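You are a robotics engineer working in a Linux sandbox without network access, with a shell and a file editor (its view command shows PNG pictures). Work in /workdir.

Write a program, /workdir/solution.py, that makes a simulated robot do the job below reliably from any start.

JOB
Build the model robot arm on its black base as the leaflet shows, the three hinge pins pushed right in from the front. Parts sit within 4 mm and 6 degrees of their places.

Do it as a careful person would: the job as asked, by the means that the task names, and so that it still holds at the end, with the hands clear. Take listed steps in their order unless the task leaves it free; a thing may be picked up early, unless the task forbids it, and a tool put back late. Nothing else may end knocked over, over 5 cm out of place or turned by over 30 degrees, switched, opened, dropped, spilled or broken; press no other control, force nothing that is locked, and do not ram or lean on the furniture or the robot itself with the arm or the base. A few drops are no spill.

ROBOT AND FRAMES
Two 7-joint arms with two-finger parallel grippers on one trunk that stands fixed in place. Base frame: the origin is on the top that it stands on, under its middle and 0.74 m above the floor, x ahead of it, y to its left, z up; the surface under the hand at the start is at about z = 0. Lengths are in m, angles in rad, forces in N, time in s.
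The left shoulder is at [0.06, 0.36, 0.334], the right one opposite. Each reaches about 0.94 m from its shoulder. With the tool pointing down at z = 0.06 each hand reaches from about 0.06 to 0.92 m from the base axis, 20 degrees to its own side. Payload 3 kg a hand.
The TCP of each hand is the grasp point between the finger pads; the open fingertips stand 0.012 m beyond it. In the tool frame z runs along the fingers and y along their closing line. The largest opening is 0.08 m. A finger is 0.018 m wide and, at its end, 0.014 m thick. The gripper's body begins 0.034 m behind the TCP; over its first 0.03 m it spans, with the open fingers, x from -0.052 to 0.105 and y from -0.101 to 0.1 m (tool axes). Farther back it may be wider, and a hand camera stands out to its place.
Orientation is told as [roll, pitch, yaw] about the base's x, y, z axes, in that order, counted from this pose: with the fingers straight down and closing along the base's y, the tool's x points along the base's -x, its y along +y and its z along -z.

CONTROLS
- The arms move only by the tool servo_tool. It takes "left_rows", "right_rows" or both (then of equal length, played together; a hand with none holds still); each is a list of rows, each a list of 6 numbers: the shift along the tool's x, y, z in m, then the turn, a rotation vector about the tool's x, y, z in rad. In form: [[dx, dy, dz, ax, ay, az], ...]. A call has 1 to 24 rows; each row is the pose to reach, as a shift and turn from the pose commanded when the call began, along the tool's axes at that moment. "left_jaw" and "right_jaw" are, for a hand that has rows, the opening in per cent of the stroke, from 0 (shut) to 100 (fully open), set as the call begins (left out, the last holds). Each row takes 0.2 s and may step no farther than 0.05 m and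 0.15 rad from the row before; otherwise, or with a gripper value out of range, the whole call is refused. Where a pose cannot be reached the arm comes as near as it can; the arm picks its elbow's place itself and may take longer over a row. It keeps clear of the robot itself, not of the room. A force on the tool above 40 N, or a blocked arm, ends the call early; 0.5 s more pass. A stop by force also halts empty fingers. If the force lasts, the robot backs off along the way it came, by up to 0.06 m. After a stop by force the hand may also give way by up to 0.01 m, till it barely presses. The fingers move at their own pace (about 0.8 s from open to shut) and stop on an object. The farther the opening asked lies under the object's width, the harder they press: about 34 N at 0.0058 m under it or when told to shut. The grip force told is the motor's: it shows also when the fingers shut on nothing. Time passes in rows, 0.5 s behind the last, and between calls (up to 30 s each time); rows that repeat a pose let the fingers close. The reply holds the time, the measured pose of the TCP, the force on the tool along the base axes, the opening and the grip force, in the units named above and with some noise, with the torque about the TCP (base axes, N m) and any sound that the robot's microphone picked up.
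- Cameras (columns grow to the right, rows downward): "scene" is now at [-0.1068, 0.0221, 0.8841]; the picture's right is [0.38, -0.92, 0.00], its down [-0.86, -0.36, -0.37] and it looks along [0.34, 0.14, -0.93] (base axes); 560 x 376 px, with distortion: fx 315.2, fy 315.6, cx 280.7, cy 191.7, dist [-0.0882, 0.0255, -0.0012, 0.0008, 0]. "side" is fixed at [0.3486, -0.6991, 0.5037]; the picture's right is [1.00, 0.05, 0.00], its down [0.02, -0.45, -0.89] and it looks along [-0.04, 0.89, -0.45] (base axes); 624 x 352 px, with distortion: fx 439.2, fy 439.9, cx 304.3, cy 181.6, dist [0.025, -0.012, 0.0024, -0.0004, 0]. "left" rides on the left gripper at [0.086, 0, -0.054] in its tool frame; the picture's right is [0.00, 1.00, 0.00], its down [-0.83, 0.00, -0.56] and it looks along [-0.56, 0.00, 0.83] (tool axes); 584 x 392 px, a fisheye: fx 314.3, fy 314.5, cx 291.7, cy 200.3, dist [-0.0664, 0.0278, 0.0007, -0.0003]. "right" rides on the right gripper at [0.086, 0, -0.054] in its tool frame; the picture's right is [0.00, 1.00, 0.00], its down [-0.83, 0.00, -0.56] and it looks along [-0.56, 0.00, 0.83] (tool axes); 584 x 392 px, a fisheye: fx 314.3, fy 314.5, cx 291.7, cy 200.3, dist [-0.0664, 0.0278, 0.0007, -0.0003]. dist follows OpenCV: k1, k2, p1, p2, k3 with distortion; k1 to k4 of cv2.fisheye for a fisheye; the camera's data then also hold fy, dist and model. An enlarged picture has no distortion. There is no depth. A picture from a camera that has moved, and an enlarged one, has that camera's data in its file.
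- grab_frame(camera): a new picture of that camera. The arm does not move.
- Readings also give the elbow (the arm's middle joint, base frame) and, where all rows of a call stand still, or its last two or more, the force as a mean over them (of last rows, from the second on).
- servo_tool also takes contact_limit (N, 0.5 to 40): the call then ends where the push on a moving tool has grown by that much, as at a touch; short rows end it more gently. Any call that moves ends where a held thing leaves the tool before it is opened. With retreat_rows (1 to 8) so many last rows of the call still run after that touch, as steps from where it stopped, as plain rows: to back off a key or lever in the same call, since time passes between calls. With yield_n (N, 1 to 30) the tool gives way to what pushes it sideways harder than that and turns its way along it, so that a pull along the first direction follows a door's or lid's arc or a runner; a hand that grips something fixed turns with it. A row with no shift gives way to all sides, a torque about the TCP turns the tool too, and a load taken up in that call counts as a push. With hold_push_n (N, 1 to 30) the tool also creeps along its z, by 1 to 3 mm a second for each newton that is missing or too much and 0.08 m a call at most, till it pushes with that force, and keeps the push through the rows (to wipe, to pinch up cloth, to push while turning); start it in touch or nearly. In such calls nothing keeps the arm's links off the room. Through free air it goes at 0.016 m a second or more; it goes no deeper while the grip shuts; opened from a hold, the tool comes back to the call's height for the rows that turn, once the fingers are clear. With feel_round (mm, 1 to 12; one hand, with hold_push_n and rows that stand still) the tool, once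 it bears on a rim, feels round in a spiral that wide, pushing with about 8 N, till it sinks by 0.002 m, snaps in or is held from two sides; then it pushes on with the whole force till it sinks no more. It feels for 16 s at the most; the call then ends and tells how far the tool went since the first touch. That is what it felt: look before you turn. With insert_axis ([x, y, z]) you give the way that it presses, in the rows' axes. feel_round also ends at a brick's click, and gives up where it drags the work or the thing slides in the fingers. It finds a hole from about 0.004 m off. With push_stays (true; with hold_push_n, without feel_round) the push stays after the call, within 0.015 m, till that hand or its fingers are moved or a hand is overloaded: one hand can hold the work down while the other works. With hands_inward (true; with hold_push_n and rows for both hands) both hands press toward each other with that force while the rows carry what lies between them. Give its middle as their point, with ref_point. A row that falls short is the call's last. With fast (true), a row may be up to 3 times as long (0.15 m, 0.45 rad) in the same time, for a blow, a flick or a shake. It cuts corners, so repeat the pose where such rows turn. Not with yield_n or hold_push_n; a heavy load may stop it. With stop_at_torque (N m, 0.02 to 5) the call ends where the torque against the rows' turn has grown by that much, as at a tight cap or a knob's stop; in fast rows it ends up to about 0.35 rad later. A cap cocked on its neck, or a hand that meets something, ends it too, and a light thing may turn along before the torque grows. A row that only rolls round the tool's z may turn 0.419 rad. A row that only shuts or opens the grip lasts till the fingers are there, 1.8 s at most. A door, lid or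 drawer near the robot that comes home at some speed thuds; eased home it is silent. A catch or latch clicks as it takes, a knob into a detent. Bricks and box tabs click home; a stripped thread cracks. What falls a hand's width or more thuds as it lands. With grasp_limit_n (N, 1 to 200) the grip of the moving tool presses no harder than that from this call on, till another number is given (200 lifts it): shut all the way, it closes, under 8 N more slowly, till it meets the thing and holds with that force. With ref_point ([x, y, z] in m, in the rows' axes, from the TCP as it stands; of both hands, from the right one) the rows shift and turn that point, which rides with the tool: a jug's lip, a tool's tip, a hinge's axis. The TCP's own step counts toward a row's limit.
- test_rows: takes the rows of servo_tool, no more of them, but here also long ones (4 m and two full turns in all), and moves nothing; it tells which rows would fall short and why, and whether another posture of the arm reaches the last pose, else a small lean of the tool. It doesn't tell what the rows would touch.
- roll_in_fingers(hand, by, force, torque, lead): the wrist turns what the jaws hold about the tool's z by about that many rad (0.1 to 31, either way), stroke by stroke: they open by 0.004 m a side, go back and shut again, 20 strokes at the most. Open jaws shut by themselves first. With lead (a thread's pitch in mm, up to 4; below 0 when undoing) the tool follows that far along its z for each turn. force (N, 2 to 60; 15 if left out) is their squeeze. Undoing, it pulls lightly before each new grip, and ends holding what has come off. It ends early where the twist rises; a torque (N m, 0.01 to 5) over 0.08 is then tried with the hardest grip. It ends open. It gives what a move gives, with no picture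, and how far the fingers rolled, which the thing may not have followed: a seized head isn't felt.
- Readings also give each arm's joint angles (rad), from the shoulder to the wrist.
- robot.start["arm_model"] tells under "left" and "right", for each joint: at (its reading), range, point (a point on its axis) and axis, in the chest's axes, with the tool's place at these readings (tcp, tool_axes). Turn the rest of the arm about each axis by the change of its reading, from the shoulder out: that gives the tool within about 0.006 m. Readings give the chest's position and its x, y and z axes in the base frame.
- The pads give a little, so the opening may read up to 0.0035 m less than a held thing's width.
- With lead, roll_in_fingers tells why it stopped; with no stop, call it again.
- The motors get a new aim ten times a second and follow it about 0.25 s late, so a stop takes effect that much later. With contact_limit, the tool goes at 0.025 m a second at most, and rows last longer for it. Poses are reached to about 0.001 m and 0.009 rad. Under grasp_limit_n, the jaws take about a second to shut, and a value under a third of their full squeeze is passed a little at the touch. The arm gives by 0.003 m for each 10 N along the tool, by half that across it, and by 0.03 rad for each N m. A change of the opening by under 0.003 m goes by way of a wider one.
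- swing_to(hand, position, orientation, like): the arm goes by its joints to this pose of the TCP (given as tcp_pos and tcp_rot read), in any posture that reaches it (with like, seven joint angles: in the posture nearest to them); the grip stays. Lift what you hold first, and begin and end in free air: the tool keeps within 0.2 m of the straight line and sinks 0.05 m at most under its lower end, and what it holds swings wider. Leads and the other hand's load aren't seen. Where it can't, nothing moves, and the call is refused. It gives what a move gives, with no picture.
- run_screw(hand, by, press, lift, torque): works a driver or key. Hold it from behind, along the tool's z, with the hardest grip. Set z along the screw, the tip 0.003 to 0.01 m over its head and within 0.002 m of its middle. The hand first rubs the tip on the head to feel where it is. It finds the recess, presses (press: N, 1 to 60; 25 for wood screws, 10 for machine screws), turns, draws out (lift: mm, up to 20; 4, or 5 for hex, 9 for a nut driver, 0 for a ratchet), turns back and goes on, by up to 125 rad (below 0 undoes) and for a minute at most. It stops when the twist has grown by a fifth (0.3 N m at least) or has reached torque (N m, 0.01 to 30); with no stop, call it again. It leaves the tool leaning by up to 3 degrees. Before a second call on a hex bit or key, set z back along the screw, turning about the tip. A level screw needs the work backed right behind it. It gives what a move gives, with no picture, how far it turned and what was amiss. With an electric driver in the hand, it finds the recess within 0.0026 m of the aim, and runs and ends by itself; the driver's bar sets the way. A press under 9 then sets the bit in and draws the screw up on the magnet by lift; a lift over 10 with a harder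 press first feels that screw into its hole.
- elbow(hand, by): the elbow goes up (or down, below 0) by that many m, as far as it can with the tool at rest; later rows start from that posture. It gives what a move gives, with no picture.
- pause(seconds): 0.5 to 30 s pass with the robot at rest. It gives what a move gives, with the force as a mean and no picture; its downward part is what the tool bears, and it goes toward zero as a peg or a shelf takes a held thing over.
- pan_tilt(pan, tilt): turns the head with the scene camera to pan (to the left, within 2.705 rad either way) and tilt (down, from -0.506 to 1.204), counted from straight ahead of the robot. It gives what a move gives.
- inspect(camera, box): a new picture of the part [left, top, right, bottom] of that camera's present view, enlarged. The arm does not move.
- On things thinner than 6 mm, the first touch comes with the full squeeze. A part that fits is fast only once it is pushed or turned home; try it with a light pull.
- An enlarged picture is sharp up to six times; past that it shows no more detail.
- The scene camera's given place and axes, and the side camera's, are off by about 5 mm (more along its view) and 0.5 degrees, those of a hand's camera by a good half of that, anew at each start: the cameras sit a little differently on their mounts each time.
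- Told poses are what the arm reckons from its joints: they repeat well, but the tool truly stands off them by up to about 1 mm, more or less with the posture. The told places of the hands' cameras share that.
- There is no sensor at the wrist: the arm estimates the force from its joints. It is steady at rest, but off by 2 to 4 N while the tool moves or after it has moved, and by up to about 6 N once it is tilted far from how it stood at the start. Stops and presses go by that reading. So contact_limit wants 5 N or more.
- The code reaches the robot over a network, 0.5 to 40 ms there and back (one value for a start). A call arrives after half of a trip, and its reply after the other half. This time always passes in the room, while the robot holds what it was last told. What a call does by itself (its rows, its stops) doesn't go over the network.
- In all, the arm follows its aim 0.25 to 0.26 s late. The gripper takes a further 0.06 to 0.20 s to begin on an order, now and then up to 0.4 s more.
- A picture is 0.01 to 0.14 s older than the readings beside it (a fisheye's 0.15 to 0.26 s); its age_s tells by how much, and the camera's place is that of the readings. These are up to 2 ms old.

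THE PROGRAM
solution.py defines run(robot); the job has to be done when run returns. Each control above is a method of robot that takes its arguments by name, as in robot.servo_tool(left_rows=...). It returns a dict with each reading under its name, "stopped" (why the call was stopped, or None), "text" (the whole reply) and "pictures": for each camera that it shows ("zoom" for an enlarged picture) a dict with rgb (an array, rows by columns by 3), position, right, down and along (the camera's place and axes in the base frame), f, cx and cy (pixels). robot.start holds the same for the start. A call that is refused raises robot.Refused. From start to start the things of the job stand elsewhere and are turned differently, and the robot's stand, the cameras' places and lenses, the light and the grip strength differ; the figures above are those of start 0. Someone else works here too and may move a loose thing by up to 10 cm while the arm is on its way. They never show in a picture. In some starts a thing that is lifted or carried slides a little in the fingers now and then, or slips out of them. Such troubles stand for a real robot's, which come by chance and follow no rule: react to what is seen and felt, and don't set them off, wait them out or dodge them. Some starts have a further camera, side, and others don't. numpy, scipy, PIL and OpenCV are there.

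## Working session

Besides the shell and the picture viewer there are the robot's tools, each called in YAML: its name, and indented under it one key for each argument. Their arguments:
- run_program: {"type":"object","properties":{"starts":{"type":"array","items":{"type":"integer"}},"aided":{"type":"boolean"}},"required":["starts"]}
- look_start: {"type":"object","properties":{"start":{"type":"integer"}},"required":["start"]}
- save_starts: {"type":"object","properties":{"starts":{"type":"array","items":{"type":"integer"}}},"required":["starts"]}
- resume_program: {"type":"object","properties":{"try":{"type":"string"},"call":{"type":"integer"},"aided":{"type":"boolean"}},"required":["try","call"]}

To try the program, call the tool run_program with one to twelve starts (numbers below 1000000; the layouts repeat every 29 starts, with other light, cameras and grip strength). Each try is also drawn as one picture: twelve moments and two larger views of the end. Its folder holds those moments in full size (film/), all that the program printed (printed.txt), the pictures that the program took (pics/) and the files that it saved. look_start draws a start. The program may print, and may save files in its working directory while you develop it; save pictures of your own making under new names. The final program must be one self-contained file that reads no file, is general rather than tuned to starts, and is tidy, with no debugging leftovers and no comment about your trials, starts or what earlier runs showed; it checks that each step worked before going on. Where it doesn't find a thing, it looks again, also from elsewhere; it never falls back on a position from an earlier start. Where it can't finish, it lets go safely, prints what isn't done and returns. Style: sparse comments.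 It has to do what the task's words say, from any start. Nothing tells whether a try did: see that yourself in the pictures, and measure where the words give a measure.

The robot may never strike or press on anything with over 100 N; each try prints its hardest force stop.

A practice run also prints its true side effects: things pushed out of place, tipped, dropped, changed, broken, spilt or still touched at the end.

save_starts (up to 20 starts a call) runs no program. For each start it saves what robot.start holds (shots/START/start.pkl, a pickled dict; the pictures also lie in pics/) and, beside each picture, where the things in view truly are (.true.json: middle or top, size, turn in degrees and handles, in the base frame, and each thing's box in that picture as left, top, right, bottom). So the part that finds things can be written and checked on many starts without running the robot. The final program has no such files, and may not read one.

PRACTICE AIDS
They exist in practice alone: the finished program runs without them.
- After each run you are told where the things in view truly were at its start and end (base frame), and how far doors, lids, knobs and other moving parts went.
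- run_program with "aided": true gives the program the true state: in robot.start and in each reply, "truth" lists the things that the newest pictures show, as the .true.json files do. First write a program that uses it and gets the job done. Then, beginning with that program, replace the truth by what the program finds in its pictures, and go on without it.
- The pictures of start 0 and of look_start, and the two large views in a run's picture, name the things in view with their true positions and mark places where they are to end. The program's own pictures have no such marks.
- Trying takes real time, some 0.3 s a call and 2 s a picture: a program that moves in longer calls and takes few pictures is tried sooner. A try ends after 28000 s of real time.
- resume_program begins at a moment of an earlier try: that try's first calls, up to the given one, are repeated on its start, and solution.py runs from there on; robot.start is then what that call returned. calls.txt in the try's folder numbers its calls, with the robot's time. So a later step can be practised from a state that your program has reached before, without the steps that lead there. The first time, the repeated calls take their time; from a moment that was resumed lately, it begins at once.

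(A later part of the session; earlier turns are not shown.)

```bash
cd /workdir; for s in 68 1 5; do echo == $s; grep -vE "^ *[0-9]+/[0-9.]+ (play|swing|  kept)" runs/034_start$s/log.txt | grep -B7 -A14 "left the tool" | cut -c1-200 | tail -42; done
```

```text
== 68
 97/22.1     starts [(0.88, 381), (0.88, 381)] 0
 98/22.1     starts [(0.89, 431), (0.9, 431)] 1
 98/22.1   check shelf motor [(0.89, 509), (0.91, 596)] doubt 0.490 rel [ 0.16 -0.26  0.    2.01 -2.65  0.  ] wrong [-0.2 -0.5 -0.4]
 98/22.1   plan top motor 12.000 2.337 1
 98/22.1 STEP top motor | axis motor left fit [ 0.18  0.03 -0.98] [0.52 0.84 0.17] skew 0.000 [0.33 0.03 0.24]
 98/22.3   spot 0.977 274 [-0.72  4.19  0.22 -0.6   2.21 61.91]
 99/22.3   spot 0.975 262 [-0.07 -0.07  0.01 -0.56  2.57 -0.74]
 99/22.5 MISHAP the left arm was stopped: stopped (left hand): the held thing left the tool; the commanded pose is now the measured one
 99/22.8    still base 274 425 0.903
 99/22.8    still forearm 153 151 0.898
100/22.8    still wrist housing 261 261 0.887
100/22.8    still tool flange 119 119 0.834
100/22.8    still hinge pin 79 93 0.509
100/22.8   gone hinge pin
100/22.8    still stylus 75 110 0.815
101/23.3    still base 244 362 0.925
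101/23.3    still forearm 188 173 0.773
101/23.3    still tool flange 144 144 0.714
101/23.3    still stylus 81 115 0.786
102/23.5    still base 210 314 0.759
102/23.5    still forearm 212 212 0.808
103/24.0    still forearm 197 198 0.759
== 1
102/24.7     starts [(0.93, 97), (0.94, 97)] 2
102/24.8     starts [(0.93, 97), (0.93, 97)] 1
102/24.8   check wrist pin [(0.95, 125), (0.98, 814)] doubt 0.649 rel [  0.3   -0.1   -0.11   7.09  -0.   -10.87] wrong [-0.4 -0.5  0.6]
102/24.8   plan tool flange 12.000 0.381 1
102/24.8 STEP tool flange | tool flange left fit [-0.06  0.06 -1.  ] [-0.05 -0.01 -1.  ] skew 0.000 [ 0.2  -0.02  0.21]
102/25.0   spot 0.954 282 [-0.04  0.51  0.29 -0.66  0.86  7.92]
103/25.1   spot 0.926 281 [-0.3  -0.09  0.08 -0.82  0.78 -6.35]
103/25.3 MISHAP the left arm was stopped: stopped (left hand): the held thing left the tool; the commanded pose is now the measured one
104/25.6    still base 180 354 0.925
104/25.6    still stylus 74 106 0.810
105/26.1    still base 196 379 0.747
105/26.1    still stylus 81 114 0.807
105/26.3    still base 251 383 0.642
106/26.8    still base 221 298 0.874
106/26.8    still stylus 38 45 0.532
106/26.8   gone stylus
109/27.4   found stylus scene 0 0.918 [ 0.43 -0.42  0.05] -82.889
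113/27.5 survey 2 8 lacking ['tool flange']
113/27.5   plan stylus 12.000 -0.170 1
113/27.5 MISHAP no way to fit the tool flange
114/27.8    still base 180 354 0.926
114/27.8    still stylus 77 110 0.820
== 5
 52/9.8   plan lower arm 12.000 3.211 1
 52/9.8 STEP lower arm | lower arm right fit [-0.   -0.01 -1.  ] [ 0.33  0.94 -0.01] skew 0.000 [0.36 0.21 0.13]
 52/10.0   spot 0.978 250 [ 0.84 -1.04 -0.54 -0.17 -1.72  2.98]
 52/10.0   spot 0.973 250 [ 0.46 -0.03 -0.26 -0.2  -1.46  0.2 ]
 52/10.1 MISHAP the right hand did not get through: stopped in row 9 (right hand): the held thing left the tool; the commanded pose is now the measured one
 53/10.7    still base 300 425 0.946
 53/10.7    still forearm 169 168 0.894
 53/10.7    still elbow housing 390 390 0.902
 53/10.7    still wrist housing 256 254 0.898
 53/10.7    still axis motor 122 122 0.866
 53/10.7    still tool flange 140 139 0.862
 53/10.7    still stylus 73 105 0.788
 53/10.7    still hinge pin 84 87 0.693
 53/10.7    still hinge pin 85 85 0.754
 53/10.7    still axis motor 122 122 0.844
 53/10.7    still hinge pin 93 93 0.715
 53/10.7    still axis motor 125 124 0.857
 54/10.7   found lower arm scene 0 0.918 [0.34 0.33 0.01] 79.687
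 54/10.7 survey 2 1 lacking []
--
 98/22.4     starts [(0.67, 359), (0.67, 359)] 0
 98/22.4     starts [(0.67, 360), (0.67, 359)] 1
 98/22.4   check base motor [(0.9, 502), (0.94, 488)] doubt 0.552 rel [ 0.2   0.63  0.35  3.92 -4.41  0.  ] wrong [ 0.4  0.1 -0.5]
 98/22.4   plan shelf motor 12.000 -0.678 1
 98/22.4 STEP shelf motor | axis motor right fit [-0. -0. -1.] [-0.    0.01 -1.  ] skew 0.000 [0.31 0.23 0.21]
 99/22.6   spot 0.990 253 [-0.99 -0.46  0.16 -1.45 -0.26  7.95]
 99/22.6   spot 0.991 244 [ 0.26 -0.03 -0.06 -0.69 -0.17  3.35]
 99/22.8 MISHAP the right arm was stopped: stopped (right hand): the held thing left the tool; the commanded pose is now the measured one
100/23.1    still base 285 425 0.923
100/23.1    still forearm 169 168 0.889
100/23.1    still wrist housing 256 254 0.898
100/23.1    still axis motor 121 122 0.870
100/23.1    still tool flange 139 139 0.863
100/23.1    still stylus 73 105 0.378
100/23.1   gone stylus
100/23.1    still hinge pin 74 87 0.671
101/23.1   found axis motor scene 1 0.756 [ 0.51 -0.1   0.01] -122.956
101/23.5    still forearm 186 199 0.771
101/23.5    still wrist housing 174 173 0.878
101/23.5    still axis motor 102 112 0.901
102/23.7    still base 149 260 0.381
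102/23.7   gone base
```

```bash
cd /workdir && cat src/b_parts.py src/g_survey.py
```

```text
# ---------------------------------------------------------------- the kit and the leaflet

def at(x=0.0, y=0.0, z=0.0, R=None):
    return pose(R, np.array([x, y, z]) * MM)


def spins(n):
    return [pose(rz(2 * np.pi * k / n)) for k in range(n)]


class Pinch:
    """A place on a part for the pads: middle, closing axis, width, how unwelcome it is, how near the fingertips."""

    def __init__(self, middle, axis, width, cost=0.0, shallow=0.0):
        self.middle, self.axis, self.width, self.cost = np.array(middle) * MM, axis, width * MM, cost
        self.shallow = shallow * MM


class Kind:
    """A sort of part: the turns that leave it the same, how it may lie, and the slots it has for other parts."""

    def __init__(self, name, shape, turns=None, pinches=(), count=1, stance=None, sides=(), slots=(), twins=()):
        self.name, self.shape, self.pinches, self.count, self.slots = name, shape, pinches, count, slots
        self.stances = [pose(swing_between(down, -EZ), (shape.corners @ down).max() * EZ)
                        for down in unit(np.array([-EZ, *sides]))]
        if stance is not None:
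            self.stances[0] = stance
        self.round = turns is None
        self.turns = np.array(spins(24) if self.round else turns)
        self.twins = [np.eye(4), *twins]

    def nearest(self, T, wanted):
        """The pose that is the same as T for this part and nearest to the wanted one."""
        if self.round:
            return pose(swing_between(wanted[:3, 2], T[:3, 2]) @ wanted[:3, :3], T[:3, 3])
        return max(T @ self.turns, key=lambda S: np.trace(S[:3, :3].T @ wanted[:3, :3]))


def cross_hole(x, z, half, hosts=(0,)):
    return [mouth(circle(4.6) + (x, z), 1, side * half, side, hosts) for side in (-1, 1)]


HALF_TURN_X, HALF_TURN_Y, HALF_TURN_Z = (pose(R(np.pi)) for R in (rx, ry, rz))
LEVEL = rx(np.pi / 2)

BASE = Kind("base", Shape(
    [box((-72.2, 60), 50, (0, 17.9), "black", 0.6), lathe([(32.9, 17), (32.9, 35.6)], "black", 0.6),
     box(12, 12, (35, 64), "grey", 1.0)],
    [mouth(circle(6.55) + (-52.4, 0), 2, 17.9, 1)]), spins(1), [Pinch((0, 0, 52), EY, 24), Pinch((0, 0, 52), EX, 24)])

RING = Kind("dial ring", Shape(
    [lathe([(29.5, 0), (29.5, 10)], "yellow", 0.6)],
    [mouth(rectangle(12.5, 12.5), 2, 10, 1), mouth(rectangle(12.5, 12.5), 2, 0, -1)]), spins(4),
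    [Pinch(rz(a * DEG) @ (x, 0, z), rz(a * DEG) @ EY, 59, cost + 0.1 * (a > 0))
     for x, z, cost in ((0, 11, 0.0), (0, 13.5, 0.5), (7, 13.5, 1.0), (13, 13.5, 2.2)) for a in range(0, 90, 15)])

TURRET = Kind("turret", Shape(
    [lathe([(31, 0), (31, 25.5)], "grey", 0.8), box(23, 20, (25, 64), "grey", 0.6)]
    + [prism([(-23, 25), (23, 25), (23, 64), (17, 70), (-17, 70), (-23, 64)], 1, (s * 10.4, s * 20), "grey", 0.6)
       for s in (-1, 1)],
    cross_hole(0, 50.3, 20, (1, 2, 3))
    + [mouth(rectangle(18.6, 10.6), 2, 64, 1, (1,)), mouth(rectangle(12.5, 12.5), 2, 0, -1)]), spins(2),
    [Pinch((0, 0, 54), EY, 40), Pinch((0, 0, 42), EY, 40, 0.2), Pinch((0, 0, 52), EX, 46, 0.1),
     Pinch((0, 0, 42), EX, 46, 0.3)], sides=[EZ, (0, 4, 1)])

LOWER_ARM = Kind("lower arm", Shape(
    [prism(rectangle(18, 55.2, 2.1), 1, (-10, 10), "teal", 1.0)], cross_hole(0, 31.1, 10) + cross_hole(0, -31.1, 10)),
    [np.eye(4), HALF_TURN_X, HALF_TURN_Y, HALF_TURN_Z],
    [Pinch((0, y, z), EX, 36, cost) for z, cost in ((40, 0.0), (28, 0.1), (16, 0.3), (0, 0.5)) for y in (-4, 4)]
    + [Pinch((0, 0, 42), EY, 20, 0.2), Pinch((0, 0, 20), EY, 20, 0.4)], stance=at(z=10, R=LEVEL), sides=[EX, EZ])

ELBOW = Kind("elbow housing", Shape(
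    [box(24, 20, (5, 78), "grey", 0.6), lathe([(16, 77), (16, 90)], "grey", 0.8),
     prism([(-23, -16), (-23, 16), (-66, 16), (-70, 12), (-70, -12), (-66, -16)], 2, (42, 56), "grey", 1.0)]
    + [prism([(-24, 5), (-19, 0), (19, 0), (24, 5), (24, 9), (-24, 9)], 1, (s * 10.4, s * 20), "grey", 0.6)
       for s in (-1, 1)],
    cross_hole(0, 18, 20) + [mouth(circle(6.6), 2, 90, 1, (1,)), mouth(circle(6.6) + (-53.1, 0), 2, 56, 1, (2,)),
                             mouth(rectangle(10.5, (49.5, 70.3)), 0, 24, 1), mouth(rectangle(18.6, 10.6), 2, 5, -1)]),
    spins(1),
    [Pinch((0, 0, 65), EY, 40), Pinch((0, 0, 52), EY, 40, 0.2), Pinch((0, 0, 36), EY, 40, 0.4),
     Pinch((0, -6, 27), EX, 48, 0.8), Pinch((0, 6, 27), EX, 48, 0.8)]
    + [Pinch((0, 0, z), rz(a * DEG) @ EY, 32, 1.0) for a in range(0, 180, 15) for z in (87.5, 90.5)], sides=[EY, -EY, EX])

FOREARM = Kind("forearm", Shape(
    [box((-22.8, 21.2), 16, 16, "teal", 3.8), prism(rectangle((0, 52.8), 12, 1.2), 1, (-10, 10), "teal", 0.8),
     box((-52.7, 0), 10, 10, "teal", 1.0)], cross_hole(37, 0, 10, (1,))),
    spins(1),
    [Pinch((x, 0, 0), EY, 32, cost) for x, cost in ((8, 0.0), (0, 0.1))]
    + [Pinch((x, 0, 7), EY, 32, 0.3) for x in (-10, 0, 8)]
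    + [Pinch((42, 0, 2), EY, 20, 0.5), Pinch((-40, 0, 2), EY, 20, 1.0), Pinch((8, 0, 0), EZ, 32, 0.5)], sides=[EY],
    twins=[HALF_TURN_Z, pose(LEVEL), pose(LEVEL) @ HALF_TURN_Y])

WRIST = Kind("wrist housing", Shape(
    [prism(np.r_[circle(20) + (52, 0), [(0.3, 20), (0.3, -20)]], 2, (-17.9, 17.9), "grey", 0.6)],
    cross_hole(16, 0, 20) + [mouth(circle(10.55) + (54, 0), 2, 17.9 * s, s) for s in (-1, 1)]
    + [mouth(rectangle(10.4, 12.6), 0, 0.3, -1)]), spins(1),
    [Pinch((38, 0, 0), EY, 40), Pinch((28, 0, 0), EY, 40, 0.1), Pinch((32, 0, 0), EZ, 36, 0.5),
     Pinch((36.1, 0, 12), EX, 71.7, 1.5)]
    + [Pinch((x, 0, 9), EY, 40, 0.3) for x in (12, 30, 48)], sides=[EY, -EX])

MOTOR = Kind("axis motor", Shape(
    [lathe([(14, 16.5), (14, 38), (12, 40)], "black"), lathe([(14, 10.1), (14, 16.5)], "metal", 0.4),
     lathe([(3.2, 0), (6, 2.4), (6, 11)], "metal")], [band(14, 16.5, (0, 1))]),
    pinches=[Pinch((0, 0, 27), EY, 28), Pinch((0, 0, 34), EY, 28, 0.2)], count=3, sides=[EX, EZ])

FLANGE = Kind("tool flange", Shape(
    [lathe([(15, 24.5), (15, 35.2), (14.2, 36)], "grey"), lathe([(8.5, 0), (10, 1.5), (10, 25)], "metal")],
    [mouth(circle(7.5), 2, 36, 1)]),
    pinches=[Pinch((0, 0, 35), EY, 30), Pinch((0, 0, 38.5), EY, 30, 0.2), Pinch((0, 0, 30), EY, 30, 0.5)],
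    sides=[(23, 0, -5), EZ])

PIN = Kind("hinge pin", Shape(
    [lathe([(8.9, 43.2), (8.9, 54.8), (7.7, 56)], "blue"), lathe([(1.4, 0), (4, 5), (4, 44)], "metal")]),
    pinches=[Pinch((0, 0, 54), EY, 18), Pinch((0, 0, 57), EY, 18, 0.3), Pinch((0, 0, 57), EY, 18, 0.7, 3.5)],
    count=3, stance=at(z=14, R=LEVEL), sides=[(39, 0, -5), EZ])

STYLUS = Kind("stylus", Shape(
    [lathe([(7, 66), (7, 82), (5, 84)], "red"), lathe([(1.5, 0), (4.9, 7.6), (4.9, 67)], "red")]),
    pinches=[Pinch((0, 0, 77), EY, 14), Pinch((0, 0, 80), EY, 14, 0.1), Pinch((0, 0, 77), EY, 14, 0.8, 4.5)],
    stance=at(z=4), sides=[(28, 0, -1)])

RACK = Kind("parts rack", Shape(
    [box(135, 20, (0, 14), "white"), lathe([(9.5, 13), (9.5, 36)], "white", at=(122, 0))],
    [mouth(circle(r) + (x, 0), 2, 14, 1) for x, r in ((-103, 6.6), (-45, 6.6), (13, 6.6), (69, 10.5))]), spins(1),
    slots=[(STYLUS, at(122, 0, 4))])

PIN_REST = Kind("pin rest", Shape(
    [box(75, 16, (0, 10), "white")]
    + [box(x, 16, (9, 16), "white") for x in ((-75, -54.5), (-45.5, -4.5), (4.5, 45.5), (54.5, 75))]), spins(2),
    slots=[(PIN, S @ at(x, 25.6, 14, LEVEL)) for x in (-50, 0, 50) for S in spins(2)])

PARTS = (RING, LOWER_ARM, FOREARM, ELBOW, TURRET, WRIST, MOTOR, FLANGE, STYLUS, PIN)
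KIT = (BASE, RACK, PIN_REST, *PARTS)


class Step:
    """A part's place on its host, the way it goes in (host's axes) and how deep (mm)."""

    def __init__(self, title, kind, host, place, way, depth):
        self.title, self.kind, self.host, self.place, self.way, self.depth = title, kind, host, place, way, depth * MM
        self.level = not way[2]


LEAFLET = (
    Step("dial ring", RING, BASE, at(z=36), -EZ, 28),
    Step("turret", TURRET, BASE, at(z=46), -EZ, 18),
    Step("lower arm", LOWER_ARM, TURRET, at(z=81.3), -EZ, 44),
    Step("shoulder pin", PIN, TURRET, at(0, 23, 50.3, LEVEL), EY, 43),
    Step("elbow housing", ELBOW, LOWER_ARM, at(z=13.1), -EZ, 42),
    Step("elbow pin", PIN, ELBOW, at(0, 23, 18, LEVEL), EY, 43),
    Step("base motor", MOTOR, BASE, at(-52.4, 0, 8), -EZ, 10),
    Step("shelf motor", MOTOR, ELBOW, at(-53.1, 0, 46), -EZ, 10),
    Step("top motor", MOTOR, ELBOW, at(0, 0, 80), -EZ, 10),
    Step("forearm", FOREARM, ELBOW, at(47, 0, 60), -EX, 30),
    Step("wrist housing", WRIST, FOREARM, at(21), -EX, 32),
    Step("wrist pin", PIN, WRIST, at(16, 23, 0, LEVEL), EY, 43),
    Step("tool flange", FLANGE, WRIST, at(54, 0, -6.5), -EZ, 24.5),
    Step("stylus", STYLUS, FLANGE, at(z=-30), -EZ, 66),
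)


# ---------------------------------------------------------------- finding things on the table

# log(red / green) and log(blue / green), counted from those of the wood
HUES = {"wood": (0, 0), "grey": (-0.19, 0.27), "teal": (-0.7, 0.28), "blue": (-0.55, 0.68), "yellow": (-0.05, -0.62),
        "red": (0.62, 0.1)}
ON_TABLE = spread([10, 10, 1.0], [0.3, 0.3, 10])
SHRINK = 2


def disc(radius):
    return cv2.getStructuringElement(cv2.MORPH_ELLIPSE, (2 * radius + 1,) * 2)


def fill(mask, uv, value=1):
    cv2.fillConvexPoly(mask, cv2.convexHull(np.round(np.clip(uv, -2e4, 2e4)).astype(np.int32)), value)


@functools.cache
def headings(kind, stance):
    """The different poses of a part that lies in one of its stances, turned about the upright."""
    poses = np.array(spins(24 * int(np.ceil(kind.shape.radius / (45 * MM))))) @ kind.stances[stance]
    traces = np.einsum("aij,btij->abt", poses[:, :3, :3], (poses[:, None] @ kind.turns)[..., :3, :3]).max(2)
    return poses[~np.tril(traces > 2.9999, -1).any(1)]


def bulky(mask, size):
    return cv2.morphologyEx(mask.astype(np.uint8), cv2.MORPH_OPEN, np.ones((size | 1, size | 1), np.uint8)) > 0


class Overview:
    """A picture of the table from above with its pixels sorted by colour; the robot's balls and solids hide some."""

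    def __init__(self, camera, picture, balls, solids):
        self.camera, self.picture, self.told = camera, picture, camera.told
        self.in_camera = inv(camera.told @ camera.fix) @ picture.T
        hidden = picture.blind.astype(np.uint8)
        rim = np.c_[circle(1, 16), np.zeros(16)]
        for *middle, radius in balls:
            points = middle + (radius + 4 * MM) * 1.05 * rim @ swing_between(EZ, unit(picture.eye - middle)).T
            if points[:, 2].max() < picture.eye[2] - 0.03:
                fill(hidden, picture.project(points))
        for points in solids:
            fill(hidden, picture.project(points[points[:, 2] < picture.eye[2] - 0.005]))
        picture.blind = hidden > 0
        self.seen = ~picture.blind[::SHRINK, ::SHRINK]
        log = np.log(cv2.GaussianBlur(picture.rgb.astype(np.float32), (0, 0), 1)[::SHRINK, ::SHRINK] + 6)
        hue = log[..., ::2] - log[..., 1:2]
        known = hue[self.seen]
        warmth = known[:, 0] - known[:, 1]
        known = known[norm(known - np.median(known[warmth > np.percentile(warmth, 70)], 0), axis=1) < 0.12]
        away = norm((hue - np.median(known, 0))[..., None, :] - np.float32(list(HUES.values())), axis=3)
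        self.hue = away.argmin(2)
        self.wood = self.seen & (away[..., 0] < 0.11)
        light, share = (cv2.blur(np.float32(v), (99, 99)) for v in (self.wood * log[..., 1], self.wood))
        self.light = log[..., 1] - light / (share + 1e-6)
        self.wood &= self.light > -0.8
        self.top = np.zeros(self.wood.shape, np.uint8)
        bare = cv2.morphologyEx(self.wood.astype(np.uint8), cv2.MORPH_OPEN, disc(3))
        fill(self.top, cv2.findNonZero(bare)[:, 0] if bare.any() else np.zeros((1, 2)))
        self.top[cv2.dilate(bulky(bare == 0, 99).astype(np.uint8), disc(3)) > 0] = 0

    def realign(self):
        self.picture.T = self.told @ self.camera.fix @ self.in_camera

    def pixels(self, points):
        return self.picture.project(points) / SHRINK

    def cover(self, parts):
        mask = np.zeros(self.wood.shape, np.uint8)
        for solid, T in placed(parts):
            fill(mask, self.pixels(apply(T, solid.corners)))
        return cv2.dilate(mask, disc(1)) > 0

    def evidence(self, colour, parts):
        """Two layers: has the colour, and is not wood; 1 for yes, -1 for no, 0 where something may hide it."""
        number = lambda name: list(HUES).index(name if name in HUES else "grey")
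        like = self.hue == number(colour)
        if colour == "black":
            like = like & (self.light < -0.45) | (self.hue == 0) & ~self.wood & (self.light < -0.8)
        elif colour == "white":
            like &= self.light > -0.1
        known = self.seen.copy()
        for k in range(1, len(HUES)):
            known &= ~((self.hue == k) & self.cover([p for p in parts if number(p.kind.shape.solids[0].colour) == k]))
        return np.dstack([np.where(like, 1, -1) * known, np.where(self.wood, -1, 1) * self.seen]).astype(np.float32)

    def match(self, kind, T, evidence, reach):
        """How well the part's silhouette agrees with the evidence at best within reach, and at which pose."""
        first, eye = kind.shape.solids[0], apply(inv(T), self.picture.eye)
        solids = sorted(kind.shape.solids, key=lambda solid: -norm(solid.middle - eye))
        corners = [self.pixels(apply(T, solid.corners)) for solid in solids]
        low = np.floor(np.vstack(corners).min(0)).astype(int) - 5
        size = np.vstack(corners).max(0).astype(int) + 6 - low
        inside, whole = np.zeros((2, *size[::-1]), np.uint8)
        for solid, uv in zip(solids, corners):
            fill(whole, uv - low)
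            fill(inside, uv - low, int(solid.colour == first.colour))
        ring = cv2.dilate(whole, disc(4)) - cv2.dilate(whole, disc(1))
        inside, ring, whole = (np.float32(mask / max(mask.sum(), 1)) for mask in (inside, ring, whole))
        kernel = np.dstack([0.5 * inside - 0.3 * ring, 0.2 * whole])
        scale = self.picture.pixel(apply(T, first.middle)) * SHRINK
        n = int(reach / scale)
        window = cv2.warpAffine(evidence, np.float32([[1, 0, n - low[0]], [0, 1, n - low[1]]]), tuple(size + 2 * n),
                                flags=cv2.INTER_NEAREST)
        _, score, _, (u, v) = cv2.minMaxLoc(cv2.matchTemplate(window, kernel, cv2.TM_CCORR))
        return score, shifted(T, scale * np.array([u - n, n - v, 0]))

    def fitted(self, kind, T, others, reach, **options):
        corners = apply(T, kind.shape.corners)
        picture = self.picture.cut(corners, reach + 8 * MM)
        hiders = [(p.kind.shape, p.T) for p in others] + [(k.shape, T @ slot) for k, slot in kind.slots]
        return fit([Guess(kind.shape, T, ON_TABLE)], [View(picture, in_the_way(hiders, picture.eye, corners))], reach, **options)

    def belief(self, kind, guess, evidence):
        """From 0 to 1, how well edges and colours bear a fitted part out; few edges count for less."""
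        edges = (guess.score() * guess.seen + 0.45 * 12) / (guess.seen + 12)
        return edges * np.clip(self.match(kind, guess.T, evidence, 0)[0] / 0.45, 0, 1)

    def find(self, kind, parts, fallen, refuted):
        """The best new sighting of a part, as laid out or fallen over: its belief and its pose."""
        first = kind.shape.solids[0]
        evidence = self.evidence(first.colour, parts)
        patches = cv2.morphologyEx((evidence[..., 0] > 0).astype(np.uint8), cv2.MORPH_CLOSE, disc(2))
        depth = cv2.distanceTransform(patches, cv2.DIST_L2, 3) * self.top
        pixel = self.picture.pixel(np.zeros(3)) * SHRINK
        rough = []
        for _ in range(40):
            _, deepest, _, seed = cv2.minMaxLoc(depth)
            if deepest * pixel < min(0.3 * np.sort(first.half)[1], 7 * MM):
                break
            cv2.circle(depth, seed, int(max(kind.shape.radius / pixel, 1.5 * deepest)), 0, -1)
            for stance in range(1, len(kind.stances)) if fallen else (0,):
                for T in headings(kind, stance):
                    middle = apply(T, first.middle)
                    T = shifted(T, self.picture.ground(np.array(seed) * SHRINK, middle[2]) - middle)
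                    rough.append(self.match(kind, T, evidence, kind.shape.radius))
        taken = Obstacles(None, placed(parts))
        rough = [r for r in rough if r[0] > 0.3 and taken.room(apply(r[1], kind.shape.points[::25])).min() > -5 * MM]
        rough = sorted(rough, key=lambda r: -r[0])[:30]
        slots = [Part(k, p.T @ slot) for p in parts for k, slot in p.kind.slots if k is kind and not fallen]
        rough += [self.match(kind, slot.T, evidence, 0) for slot in slots]
        quick = [(agree, self.fitted(kind, T, parts, 5 * MM, count=120, finest=5 * MM)) for agree, T in rough if agree > 0.3]
        quick = [(agree + g.score(), g.T) for agree, g in quick if not any(p.same(kind, g.T) for p in parts + refuted)]
        close = [self.fitted(kind, T, parts, 3 * MM) for _, T in sorted(quick, key=lambda q: -q[0])[:4]]
        found = [(self.belief(kind, g, evidence) + 0.1 * any(slot.same(kind, g.T) for slot in slots), g.T) for g in close]
        return max(found, key=lambda f: f[0], default=(0.0, None))

    def misses(self, part, others):
        """Whether the picture shows that a part is no longer where it was."""
        points = apply(part.T, part.kind.shape.points[::20])
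        if self.picture.shows(points).mean() < 0.6:
            return False
        guess = self.fitted(part.kind, part.T, others, 4 * MM)
        alone = self.fitted(part.kind, part.T, [], 4 * MM, finest=4 * MM)
        evidence = self.evidence(part.kind.shape.solids[0].colour, others)
        note("   still", part.kind.name, guess.seen, alone.seen, self.belief(part.kind, guess, evidence))  # dev
        return guess.seen > 0.5 * alone.seen and self.belief(part.kind, guess, evidence) < 0.55

    def under_cells(self, mask, level=0.0):
        uv = self.pixels(Table.CELLS + level * EZ).astype(np.float32)
        return cv2.remap(mask.astype(np.uint8), uv[..., 0], uv[..., 1], cv2.INTER_NEAREST) > 0


def heights(sights, parts, small):
    """How high things other than the parts may stand on each cell of the table; small ones no higher than small."""
    x, y = Table.CELLS[..., 0], Table.CELLS[..., 1]
    height, seen, wood = np.full(x.shape, small), np.zeros(x.shape, bool), np.zeros(x.shape, bool)
    for sight in sights:
        bare = bulky(sight.wood, 3)
        clear = bare | (cv2.dilate(sight.cover(parts).astype(np.uint8), disc(2)) > 0)
        clear = ~bulky(~clear, 3) & sight.seen
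        seen |= sight.under_cells(sight.seen)
        wood |= sight.under_cells(bare)
        for level in Table.LEVELS[Table.LEVELS < small]:
            free = sight.under_cells(clear, level)
            height[free] = np.minimum(height[free], level)
    wood = bulky(wood, 9)
    height[~bulky((height > 0) & seen, 3)] = 0
    aside = np.maximum(y - y[wood].max(), y[wood].min() - y)
    # a wide thing on the table is a leaflet, which leans back from its front edge
    boards = bulky((height > 0) & seen & (aside < 0) & (x > 0.3) & (x < x[wood].max()), 25)
    behind = cv2.dilate(np.cumsum(boards, axis=0).astype(np.float32), np.ones((1, 21))) * Table.CELL
    height[~seen] = np.where(x > 0.34, 0.275, 0.016)[~seen]
    sloping = (height > 0) & (cv2.dilate(boards.astype(np.uint8), disc(10)) > 0)
    height[sloping] = np.maximum(height, np.minimum(1.9 * behind, 0.275))[sloping]
    height[aside > 0] = np.maximum(height, np.where((x > 0.34) & (aside > 0.06), 0.48, 0.14))[aside > 0]
    height[x > x[wood].max() - 5 * MM] = 1.5
    return height
```

```bash
cd /workdir && cat src/h_bench.py
```

```text
# ---------------------------------------------------------------- moving about the bench

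PARKED = np.array([0, -0.3, 0, 1.8, 0, 1.64, 0])
HAND_CAMERA, OTHER_CAMERA, SCENE_CAMERA = spread(0.4, 0.08), spread(1.5, 0.2), spread(6, 0.5)
LOOKOUTS = ((0.24, 0.6, 0.62), (0.2, -0.15, 0.5), (0.42, 0.2, 0.55), (0.1, 0.15, 0.5), (0.42, -0.35, 0.55),
            (0.05, 0.7, 0.55), (0.05, -0.6, 0.55))


class Bench:
    """The robot, what is known of the things round it, and safe ways to move and to look."""

    def __init__(self, robot):
        self.robot = robot
        self.hands = [Hand(robot, name) for name in ("left", "right")]
        self.scene = Camera(robot, "scene")
        self.parts, self.refuted, self.surveyed = [], [], False
        x, y = Table.CELLS[..., 0], Table.CELLS[..., 1]
        self.table = Table(np.where(x > 0.4, 0.27, 0.1))

    def other(self, hand):
        return self.hands[hand is self.hands[0]]

    def standing(self, *without):
        return [p for p in self.parts if p not in without and not any(p is hand.held for hand in self.hands)]

    @property
    def base(self):
        return next(p for p in self.parts if p.kind is BASE)

    def with_riders(self, part):
        """The part and all that is fitted to it."""
        riders = [p for p in self.parts if p.step and p.step.host is part.kind and (part.step or part.kind is BASE)]
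        return [part] + [p for rider in riders for p in self.with_riders(rider)]

    def shift(self, part, T):
        change = T @ inv(part.T)
        for p in self.with_riders(part):
            p.T = change @ p.T

    def space(self, hand, *reserved):
        other = self.other(hand)
        return Space(hand, Obstacles(self.table, placed(self.standing())),
                     np.vstack([other.filled(other.q, other.gear), *reserved]))

    def swings(self, hand, goal):
        """Tries to bring the arm to a posture; tells whether it got there."""
        space = self.space(hand)
        for margin in (22, 14, 7, 3) if abs(goal - hand.q).max() > 0.02 else ():
            try:
                for q in space.route(hand.q, goal, hand.gear, margin * MM, hand.wake) or ():
                    hand.swing(q)
            except self.robot.Refused as refusal:
                note("refused", refusal, hand.name, hand.q.round(3).tolist(), q.round(3).tolist(), self.other(hand).q.round(3).tolist(), hand.held and (hand.held.kind.name, hand.grip.T.round(4).tolist()))  # dev
                space.shy += 8 * MM
            if hand.stands_at(goal):
                break
        hand.stands_at(goal) or note("no route", hand.name, hand.q.round(3).tolist(), goal.round(3).tolist(), self.other(hand).q.round(3).tolist())  # dev
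        return hand.stands_at(goal)

    def travel(self, hand, goal):
        if not self.swings(hand, goal):
            self.make_room(hand, hand.filled(np.linspace(hand.q, goal, 8), hand.gear, 40 * MM))
            if not self.swings(hand, goal):
                raise Mishap(f"no way for the {hand.name} arm")

    def park(self, hand, reserved):
        """Brings the arm up to where it leaves most room to the reserved balls; tells whether it could."""
        q = np.array([hand.q] + [PARKED + [angle, lean, 0, bend, 0, 0, 0] for angle in np.arange(-1.8, 1.9, 0.2)
                                 for lean, bend in ((-0.3, -0.3), (0, 0), (0.55, -0.55))])
        gaps = between_balls(*hand.balls(q, hand.gear), reserved[:, :3], reserved[:, 3])
        costs = 5 * shortfall(gaps[:, 10:].min(1), 60 * MM) + 2 * shortfall(gaps[:, 2:10], 45 * MM).sum(1)
        costs[1:] += 0.3 + 8 * shortfall(self.space(hand).room(q[1:], hand.gear).min(1), 20 * MM)
        costs[0] += np.inf if hand.T[2, 3] < 0.42 else 0
        return any(self.swings(hand, q[k]) for k in np.argsort(costs + 0.15 * abs(q - hand.q).sum(1))[:3])

    def make_room(self, hand, reserved):
        """Parks the other arm, and this one before it if it shuts the other in."""
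        other = self.other(hand)
        if not self.park(other, reserved) and not hand.way_out:
            self.park(hand, other.filled(other.q, other.gear))
            self.park(other, reserved)

    def hiders(self, *without):
        return ([(p.kind.shape, p.T) for p in self.parts if p not in without]
                + [(hand_shape(h.grip.width if h.held else h.width), h.T) for h in self.hands])

    def view(self, camera, points, parts, prior=HAND_CAMERA, border=8 * MM):
        picture = camera.zoom(points, border)
        return View(picture, in_the_way(self.hiders(*parts), picture.eye, points), prior)

    def vantages(self, hand, middle, dislike, reserved):
        """Postures for a look at middle, the best first; dislike rates the camera's place."""
        space, other = self.space(hand, *reserved), self.other(hand)
        blockers = np.vstack([other.filled(other.q, other.gear[:0], 0.0), hand.column, np.array(MAST) * MM])
        options, found = [], []
        for e in np.arange(8, 90, 16) * DEG:
            for a in np.linspace(0, 2 * np.pi, int(20 * np.cos(e)) + 2)[1:]:
                way = rz(a) @ ry(-e) @ EX
                sight = middle + np.outer(np.linspace(0.04, 0.22, 10), way)
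                if between_balls(sight, 0, blockers[:, :3], blockers[:, 3]).min() > 0 and self.table.room(*sight.T).min() > 5 * MM:
                    cost = dislike(sight[-1])
                    options += [(cost, sight[-1]), (cost + 0.25, middle + 0.31 * way)]
        for n, (cost, eye) in enumerate(sorted(options, key=lambda option: option[0])):
            while found and found[0][0] < cost + 0.3:
                yield heapq.heappop(found)
            extra, q = aimed(space, eye, middle)
            if q is not None:
                heapq.heappush(found, (cost + extra, n, hand, eye, q))
        yield from sorted(found)

    def observer(self, hands, middle, dislike, reserved=()):
        """Brings one of the hands to a good place for a look at middle; gives that hand, if one got there."""
        options, missed = [self.vantages(hand, middle, dislike, reserved) for hand in hands if not hand.held], []
        for cost, _, hand, eye, q in heapq.merge(*options, key=lambda option: option[0]):
            if len(missed) < 4 and all(h is not hand or norm(eye - e) > 0.16 for h, e in missed):
                note("  vantage", hand.name, cost)  # dev
                if self.swings(hand, q):
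                    hand.open(STROKE)
                    return hand
                missed.append((hand, eye))
        return None

    def cameras(self, parts):
        """The hands' cameras that have the parts in view as they stand."""
        points = np.vstack([part.corners for part in parts])
        return [hand.camera for hand in self.hands if hand.held is parts[0]
                or hand.camera.shows(points).mean() > 0.6 and norm(hand.camera.eye - points.mean(0)) < 0.42]

    def planned_view(self, eye, points, parts):
        middle = points.mean(0)
        size = norm(points - middle, axis=1).max() / norm(middle - eye)
        picture = Picture(np.zeros((580, 580, 0)), pose(swing_between(EZ, unit(middle - eye)), eye), 280 / size, (290, 290))
        return View(picture, in_the_way(self.hiders(*parts), eye, points), OTHER_CAMERA)

    def sight(self, camera, low, high):
        balls, solids = [np.array(MAST[:-7]) * MM], []
        for hand in self.hands:
            own = hand.camera is camera
            balls.append(hand.filled(hand.q, hand.gear[:0 if own else None], 0.0))
            solids += [apply(hand.T, solid.corners) for solid in hand_shape(hand.width).solids if own]
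        return Overview(camera, camera.overview(low, high), np.vstack(balls), solids)

    def sights(self):
        """Overviews of the table, one after another, from more and more places."""
        for hand in self.hands:
            self.travel(hand, PARKED)
        self.scene.turn(0.2, 1.17)
        yield self.sight(self.scene, (-0.08, -0.7), (0.88, 0.92))
        for x, y, z in LOOKOUTS:
            hand = self.hands[y < 0.1]
            eye = np.array([x + 0.04, y, z])
            self.make_room(hand, np.array([[*eye, 0.18]]))
            q = aimed(self.space(hand), eye, np.array([x, y, 0]))[1]
            if q is not None and self.swings(hand, q):
                hand.rest()
                yield self.sight(hand.camera, (max(x - 0.4, -0.1), y - 0.4), (x + 0.4, y + 0.4))

    def lacking(self, kinds=KIT):
        return [kind for kind in kinds if sum(p.kind is kind for p in self.parts) < kind.count]

    def search(self, sights, least, kinds=KIT):
        """Adds the lacking parts that the sights show, the surest first."""
        hope = 0.86
        leads = {(kind, sight, fallen): (hope - 0.06 * fallen, None, None)
                 for kind in kinds for sight in sights for fallen in range(min(len(kind.stances), 2))}
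        while lacking := self.lacking(kinds):
            kind, sight, fallen = key = max((key for key in leads if key[0] in lacking), key=lambda key: leads[key][0])
            belief, T, known = leads[key]
            if belief < least:
                return
            if known != len(self.parts):
                belief, T = sight.find(kind, self.parts, fallen, self.refuted)
                leads[key] = belief - 0.06 * fallen, T, len(self.parts)
                continue
            note("  found", kind.name, sight.camera.name, fallen, belief, apply(T, kind.shape.middle), heading(T) / DEG)  # dev
            self.parts.append(Part(kind, T))
            leads.update({(k, s, 0): (hope, None, None) for k, _ in kind.slots for s in sights})

    def first_survey(self):
        for hand in self.hands:
            hand.move(shifted(hand.aim, np.clip(0.45 - hand.T[2, 3], 0, 0.15) * EZ), step=40 * MM)
        self.parts, more = [], self.sights()
        sights = [next(more)]
        self.table = Table(heights(sights, [], 0.1))
        sights += itertools.islice(more, 2)
        self.search(sights, 0.65, [BASE])
        if self.lacking([BASE]):
            sights += more
            self.search(sights, 0.6, [BASE])
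        if self.lacking([BASE]):
            raise Mishap("the base is not to be seen")
        base = self.parts[0]
        self.table = Table(heights(sights, [base], 0.1))
        self.calibrate(base)
        for sight in sights:
            sight.realign()
        self.match_up(sights[:1], 14 * MM)
        self.search(sights, 0.72)
        self.match_up(sights, 5 * MM)
        self.complete(sights, more)
        self.table, self.surveyed = Table(heights(sights, self.parts, 0.06)), True
        keep_survey(self, sights)  # dev

    def match_up(self, sights, reach):
        """Fits all parts in all sights together, which also tells how the scene camera sits."""
        guesses = [Guess(p.kind.shape, p.T, spread(0.3, 0.1) if p.kind is BASE else ON_TABLE) for p in self.parts]
        views = [View(s.picture, prior=SCENE_CAMERA if s.camera is self.scene else OTHER_CAMERA) for s in sights]
        fit(guesses, views, reach, 250)
        note("matched", [round(g.score(), 2) for g in guesses], [twist_to(v.start, v.picture.T, v.about) * 1e3 for v in views])  # dev
        for part, guess in zip(self.parts, guesses):
            part.T = guess.T
        self.scene.fix = inv(self.scene.told) @ views[0].picture.T @ inv(views[0].start) @ self.scene.told @ self.scene.fix
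        sights[0].realign()

    def complete(self, sights, more):
        """Looks from more places while parts are lacking, and at last takes less sure sightings too."""
        while self.lacking((BASE, *PARTS)) and (sight := next(more, None)):
            self.forget_moved(sight)
            sights.append(sight)
            self.search([sight], 0.72)
        self.search(sights, 0.58)
        if self.lacking((BASE, *PARTS)):
            self.refuted = []
            self.search(sights, 0.58)

    def forget_moved(self, sight):
        """Drops the loose parts that are no longer there, and follows the model if it has been shifted."""
        for part in [p for p in self.standing() if p.kind in (BASE, *PARTS) and not p.step]:
            if sight.misses(part, self.standing(part)):
                note("  gone", part.kind.name)  # dev
                if len(model := self.with_riders(part)) == 1:
                    self.parts.remove(part)
                elif (found := sight.find(BASE, self.standing(*model), False, []))[0] > 0.55:
                    self.shift(part, found[1])

    def survey(self):
        """Finds out what has moved, and where to."""
        more = self.sights()
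        sights = [next(more)]
        self.forget_moved(sights[0])
        self.search(sights, 0.72, (BASE, *PARTS))
        self.complete(sights, more)
        keep_survey(self, sights)  # dev

    def calibrate(self, base):
        """Finds how the hands' cameras sit on their mounts, from views of the base all round."""
        sightings = []
        for hand in self.hands:
            self.make_room(hand, np.array([[*base.middle + h * EZ, 0.15] for h in (0.2, 0.35, 0.5)]))
            space, used = self.space(hand), []
            tools = [pose(rz(yaw) @ ry(-tilt) @ FINGERS_DOWN) for yaw in np.arange(24) * np.pi / 12 for tilt in (-0.5, -0.1, 0.4)]
            tools = np.array([shifted(T, base.middle - apply(T @ MOUNT, 0.2 * EZ)) for T in tools])
            q, index = hand.solve(tools, 16)
            usable = space.room(q, hand.gear).min(1) > 20 * MM
            q, R = q[usable], tools[index[usable], :3, :3]
            for _ in range(4 if len(q) else 0):
                novelty = np.min([norm(R - S, axis=(1, 2)) for S in used] + [np.full(len(q), 2.0)], axis=0)
                k = np.argmin(posture_cost(hand, q) + 0.04 * abs(q - hand.q).sum(1) - novelty)
                used.append(R[k])
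                if not self.swings(hand, q[k]):
                    continue
                hand.rest()
                view = self.view(hand.camera, base.corners, [base], FIXED)
                guess = fit([Guess(BASE.shape, base.T, spread(15, 4), base.middle)], [view], 20 * MM)
                note("calib", hand.name, guess.score(), guess.seen, twist_to(base.T, guess.T, base.middle) * 1e3)  # dev
                keep("calib", [guess], [view], hand=hand.T)  # dev
                if guess.score() > 0.6:
                    sightings.append((hand.camera, view.start, guess))
        cameras = [hand.camera for hand in self.hands]
        info, pull = block_diag(spread([50, 50, 0.5], [0.05, 0.05, 20]), *[spread(4, 0.4)] * 2), np.zeros(18)
        for camera, T, guess in sightings:
            to_world = lever(base.middle - T[:3, 3]) @ np.kron(np.eye(2), T[:3, :3])
            J = np.hstack([np.eye(6)] + [-to_world * (camera is c) for c in cameras])
            weight = inv(inv(guess.info + spread(50, 20)) + inv(spread(0.4, 0.08)))
            info += J.T @ weight @ J
            pull += J.T @ weight @ twist_to(base.T, guess.T, base.middle)
        move, *fixes = np.linalg.solve(info, pull).reshape(3, 6)
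        note("calibrated", move * 1e3, np.array(fixes) * 1e3, "sd", np.sqrt(np.diag(inv(info))) * 1e3)  # dev
        base.T = twisted(base.T, move, base.middle)
        for camera, fix in zip(cameras, fixes):
            camera.fix = camera.fix @ pose(turn(fix[3:]), fix[:3])


def aimed(space, eye, target):
    """The cost of the best posture that points the hand's camera from eye at target, and that posture."""
    hand, R = space.arm, swing_between(EZ, unit(target - eye))
    q = hand.solve([pose(R @ rz(roll), eye) @ inv(MOUNT) for roll in np.arange(12) * np.pi / 6], 12)[0]
    if not len(q):
        return np.inf, None
    room = space.room(q, hand.gear)
    outer = room[:, 10:].min(1)
    costs = posture_cost(hand, q) + 0.05 * abs(q - hand.q).sum(1) + 2 * shortfall(outer, AMPLE)
    costs[(outer < 15 * MM) | (room.min(1) < 0)] = np.inf
    return (costs.min(), q[costs.argmin()]) if costs.min() < np.inf else (np.inf, None)


def in_the_way(hiders, eye, points):
    """Those of the hiders that come near the sight lines from eye to the points."""
    middle = points.mean(0)
    ray, size, near = middle - eye, norm(points - middle, axis=1).max(), []
    for shape, T in hiders:
        centre = apply(T, shape.middle) - eye
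        if norm(centre - np.clip(centre @ ray / (ray @ ray), 0, 1) * ray) < shape.radius + size + 10 * MM:
            near.append((shape, T))
    return near
```

```bash
cd /workdir && for s in 68 1 5; do ls runs/034_start$s | tr '\n' ' '; echo; done; grep -vE "^ *[0-9]+/[0-9.]+ (play|swing|  kept|   still)" runs/034_start68/log.txt | grep -A22 "left the tool" | cut -c1-200;  grep -vE "^ *[0-9]+/[0-9.]+ (play|swing|  kept|   still)" runs/034_start5/log.txt | grep -A12 "22.8 MISHAP" | cut -c1-200; grep -c . runs/034_start5/log.txt; grep -E "found" runs/034_start68/log.txt | head -20 | cut -c1-120
```

```text
calls.pkl calls.txt film film.png log.txt looks.pkl map.pkl pics printed.txt solution.py survey1.pkl survey10.pkl survey11.pkl survey12.pkl survey13.pkl survey14.pkl survey2.pkl survey3.pkl survey4.pkl survey5.pkl survey6.pkl survey7.pkl survey8.pkl survey9.pkl 
calls.pkl calls.txt end.pkl film film.png log.txt looks.pkl map.pkl pics printed.txt solution.py survey1.pkl survey10.pkl survey11.pkl survey12.pkl survey13.pkl survey14.pkl survey15.pkl survey16.pkl survey17.pkl survey18.pkl survey19.pkl survey2.pkl survey20.pkl survey3.pkl survey4.pkl survey5.pkl survey6.pkl survey7.pkl survey8.pkl survey9.pkl 
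calls.pkl calls.txt end.pkl film film.png log.txt looks.pkl map.pkl pics printed.txt solution.py survey1.pkl survey10.pkl survey11.pkl survey12.pkl survey13.pkl survey14.pkl survey15.pkl survey16.pkl survey17.pkl survey18.pkl survey19.pkl survey2.pkl survey20.pkl survey3.pkl survey4.pkl survey5.pkl survey6.pkl survey7.pkl survey8.pkl survey9.pkl 
 99/22.5 MISHAP the left arm was stopped: stopped (left hand): the held thing left the tool; the commanded pose is now the measured one
100/22.8   gone hinge pin
108/24.6   found axis motor scene 1 0.645 [ 0.36 -0.29  0.01] -75.070
109/24.7   found hinge pin scene 0 0.607 [ 0.32 -0.28  0.01] -107.467
109/24.7 survey 2 8 lacking []
114/24.7   plan top motor 12.000 inf 0
125/24.9   plan top motor 4.000 inf 0
137/25.1   plan top motor -4.000 inf 0
148/25.3   plan top motor -10.000 inf 0
154/25.5   plan wrist pin 12.000 1.224 1
159/25.5   plan top motor 12.000 inf 0
171/25.7   plan top motor 4.000 inf 0
182/25.9   plan top motor -4.000 inf 0
192/26.1   plan top motor -10.000 inf 0
198/26.2 MISHAP no way to fit the top motor
199/26.8   gone hinge pin
202/28.2   gone stylus
204/28.6   found stylus scene 0 0.908 [ 0.45 -0.35  0.05] -81.394
206/28.7   found hinge pin scene 0 0.605 [ 0.32 -0.28  0.01] -107.359
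206/28.7 survey 3 8 lacking []
207/28.7   plan wrist pin 12.000 1.211 1
207/28.7   plan stylus 12.000 -0.252 1
212/28.8   plan top motor 12.000 inf 0
 99/22.8 MISHAP the right arm was stopped: stopped (right hand): the held thing left the tool; the commanded pose is now the measured one
100/23.1   gone stylus
101/23.1   found axis motor scene 1 0.756 [ 0.51 -0.1   0.01] -122.956
102/23.7   gone base
102/23.8   gone axis motor
107/24.7   found axis motor scene 1 0.756 [ 0.51 -0.1   0.01] -122.956
108/24.8 survey 4 8 lacking ['stylus']
109/24.8   plan shelf motor 12.000 1.512 1
109/24.8   plan shelf motor 12.000 1.512 1
109/24.8 STEP shelf motor | axis motor right fit [ 0.26  0.   -0.97] [ 0.87  0.42 -0.25] skew 0.000 [0.31 0.23 0.21]
109/24.9   spot 0.945 251 [-1.46 -0.15  0.25  0.05  2.14 -8.29]
109/25.0   spot 0.889 247 [ 0.07  0.14 -0.02  0.1   0.93 -0.42]
109/25.3     starts [(0.99, 183), (0.99, 183)] 0
1403
  4/1.3   found base scene 0 0.937 [0.34 0.03 0.03] 176.548
 13/2.7   found pin rest scene 0 0.861 [ 0.33 -0.23  0.01] 76.795
 13/2.7   found dial ring scene 0 0.946 [0.16 0.21 0.  ] 51.414
 13/2.7   found lower arm scene 0 0.930 [0.38 0.19 0.01] 84.264
 14/2.8   found forearm scene 0 0.889 [ 0.11 -0.07  0.02] -59.488
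 16/2.9   found elbow housing scene 0 0.913 [0.34 0.31 0.04] -84.343
 17/3.0   found turret scene 0 0.877 [0.42 0.3  0.03] 89.564
 18/3.0   found wrist housing scene 0 0.943 [ 0.21 -0.28  0.02] -157.164
 19/3.0   found tool flange scene 0 0.865 [ 0.21 -0.36  0.02] 4.771
 19/3.1   found hinge pin scene 0 0.865 [ 0.34 -0.18  0.01] -102.943
 23/3.2   found parts rack scene 0 0.859 [ 0.43 -0.23  0.02] -81.309
 23/3.2   found stylus scene 0 0.903 [ 0.44 -0.35  0.05] -77.900
 23/3.2   found axis motor scene 0 0.842 [ 0.35 -0.39  0.02] -5.877
 23/3.2   found hinge pin scene 0 0.842 [ 0.32 -0.28  0.01] -103.319
 23/3.3   found hinge pin scene 0 0.856 [ 0.33 -0.23  0.01] -102.487
 24/3.3   found axis motor scene 0 0.820 [0.3  0.13 0.02] 2.557
 27/4.6   found axis motor right 1 0.763 [ 0.47 -0.17  0.02] 9.620
 29/5.3   found stylus scene 0 0.904 [ 0.45 -0.35  0.05] -78.464
108/24.6   found axis motor scene 1 0.645 [ 0.36 -0.29  0.01] -75.070
109/24.7   found hinge pin scene 0 0.607 [ 0.32 -0.28  0.01] -107.467
```

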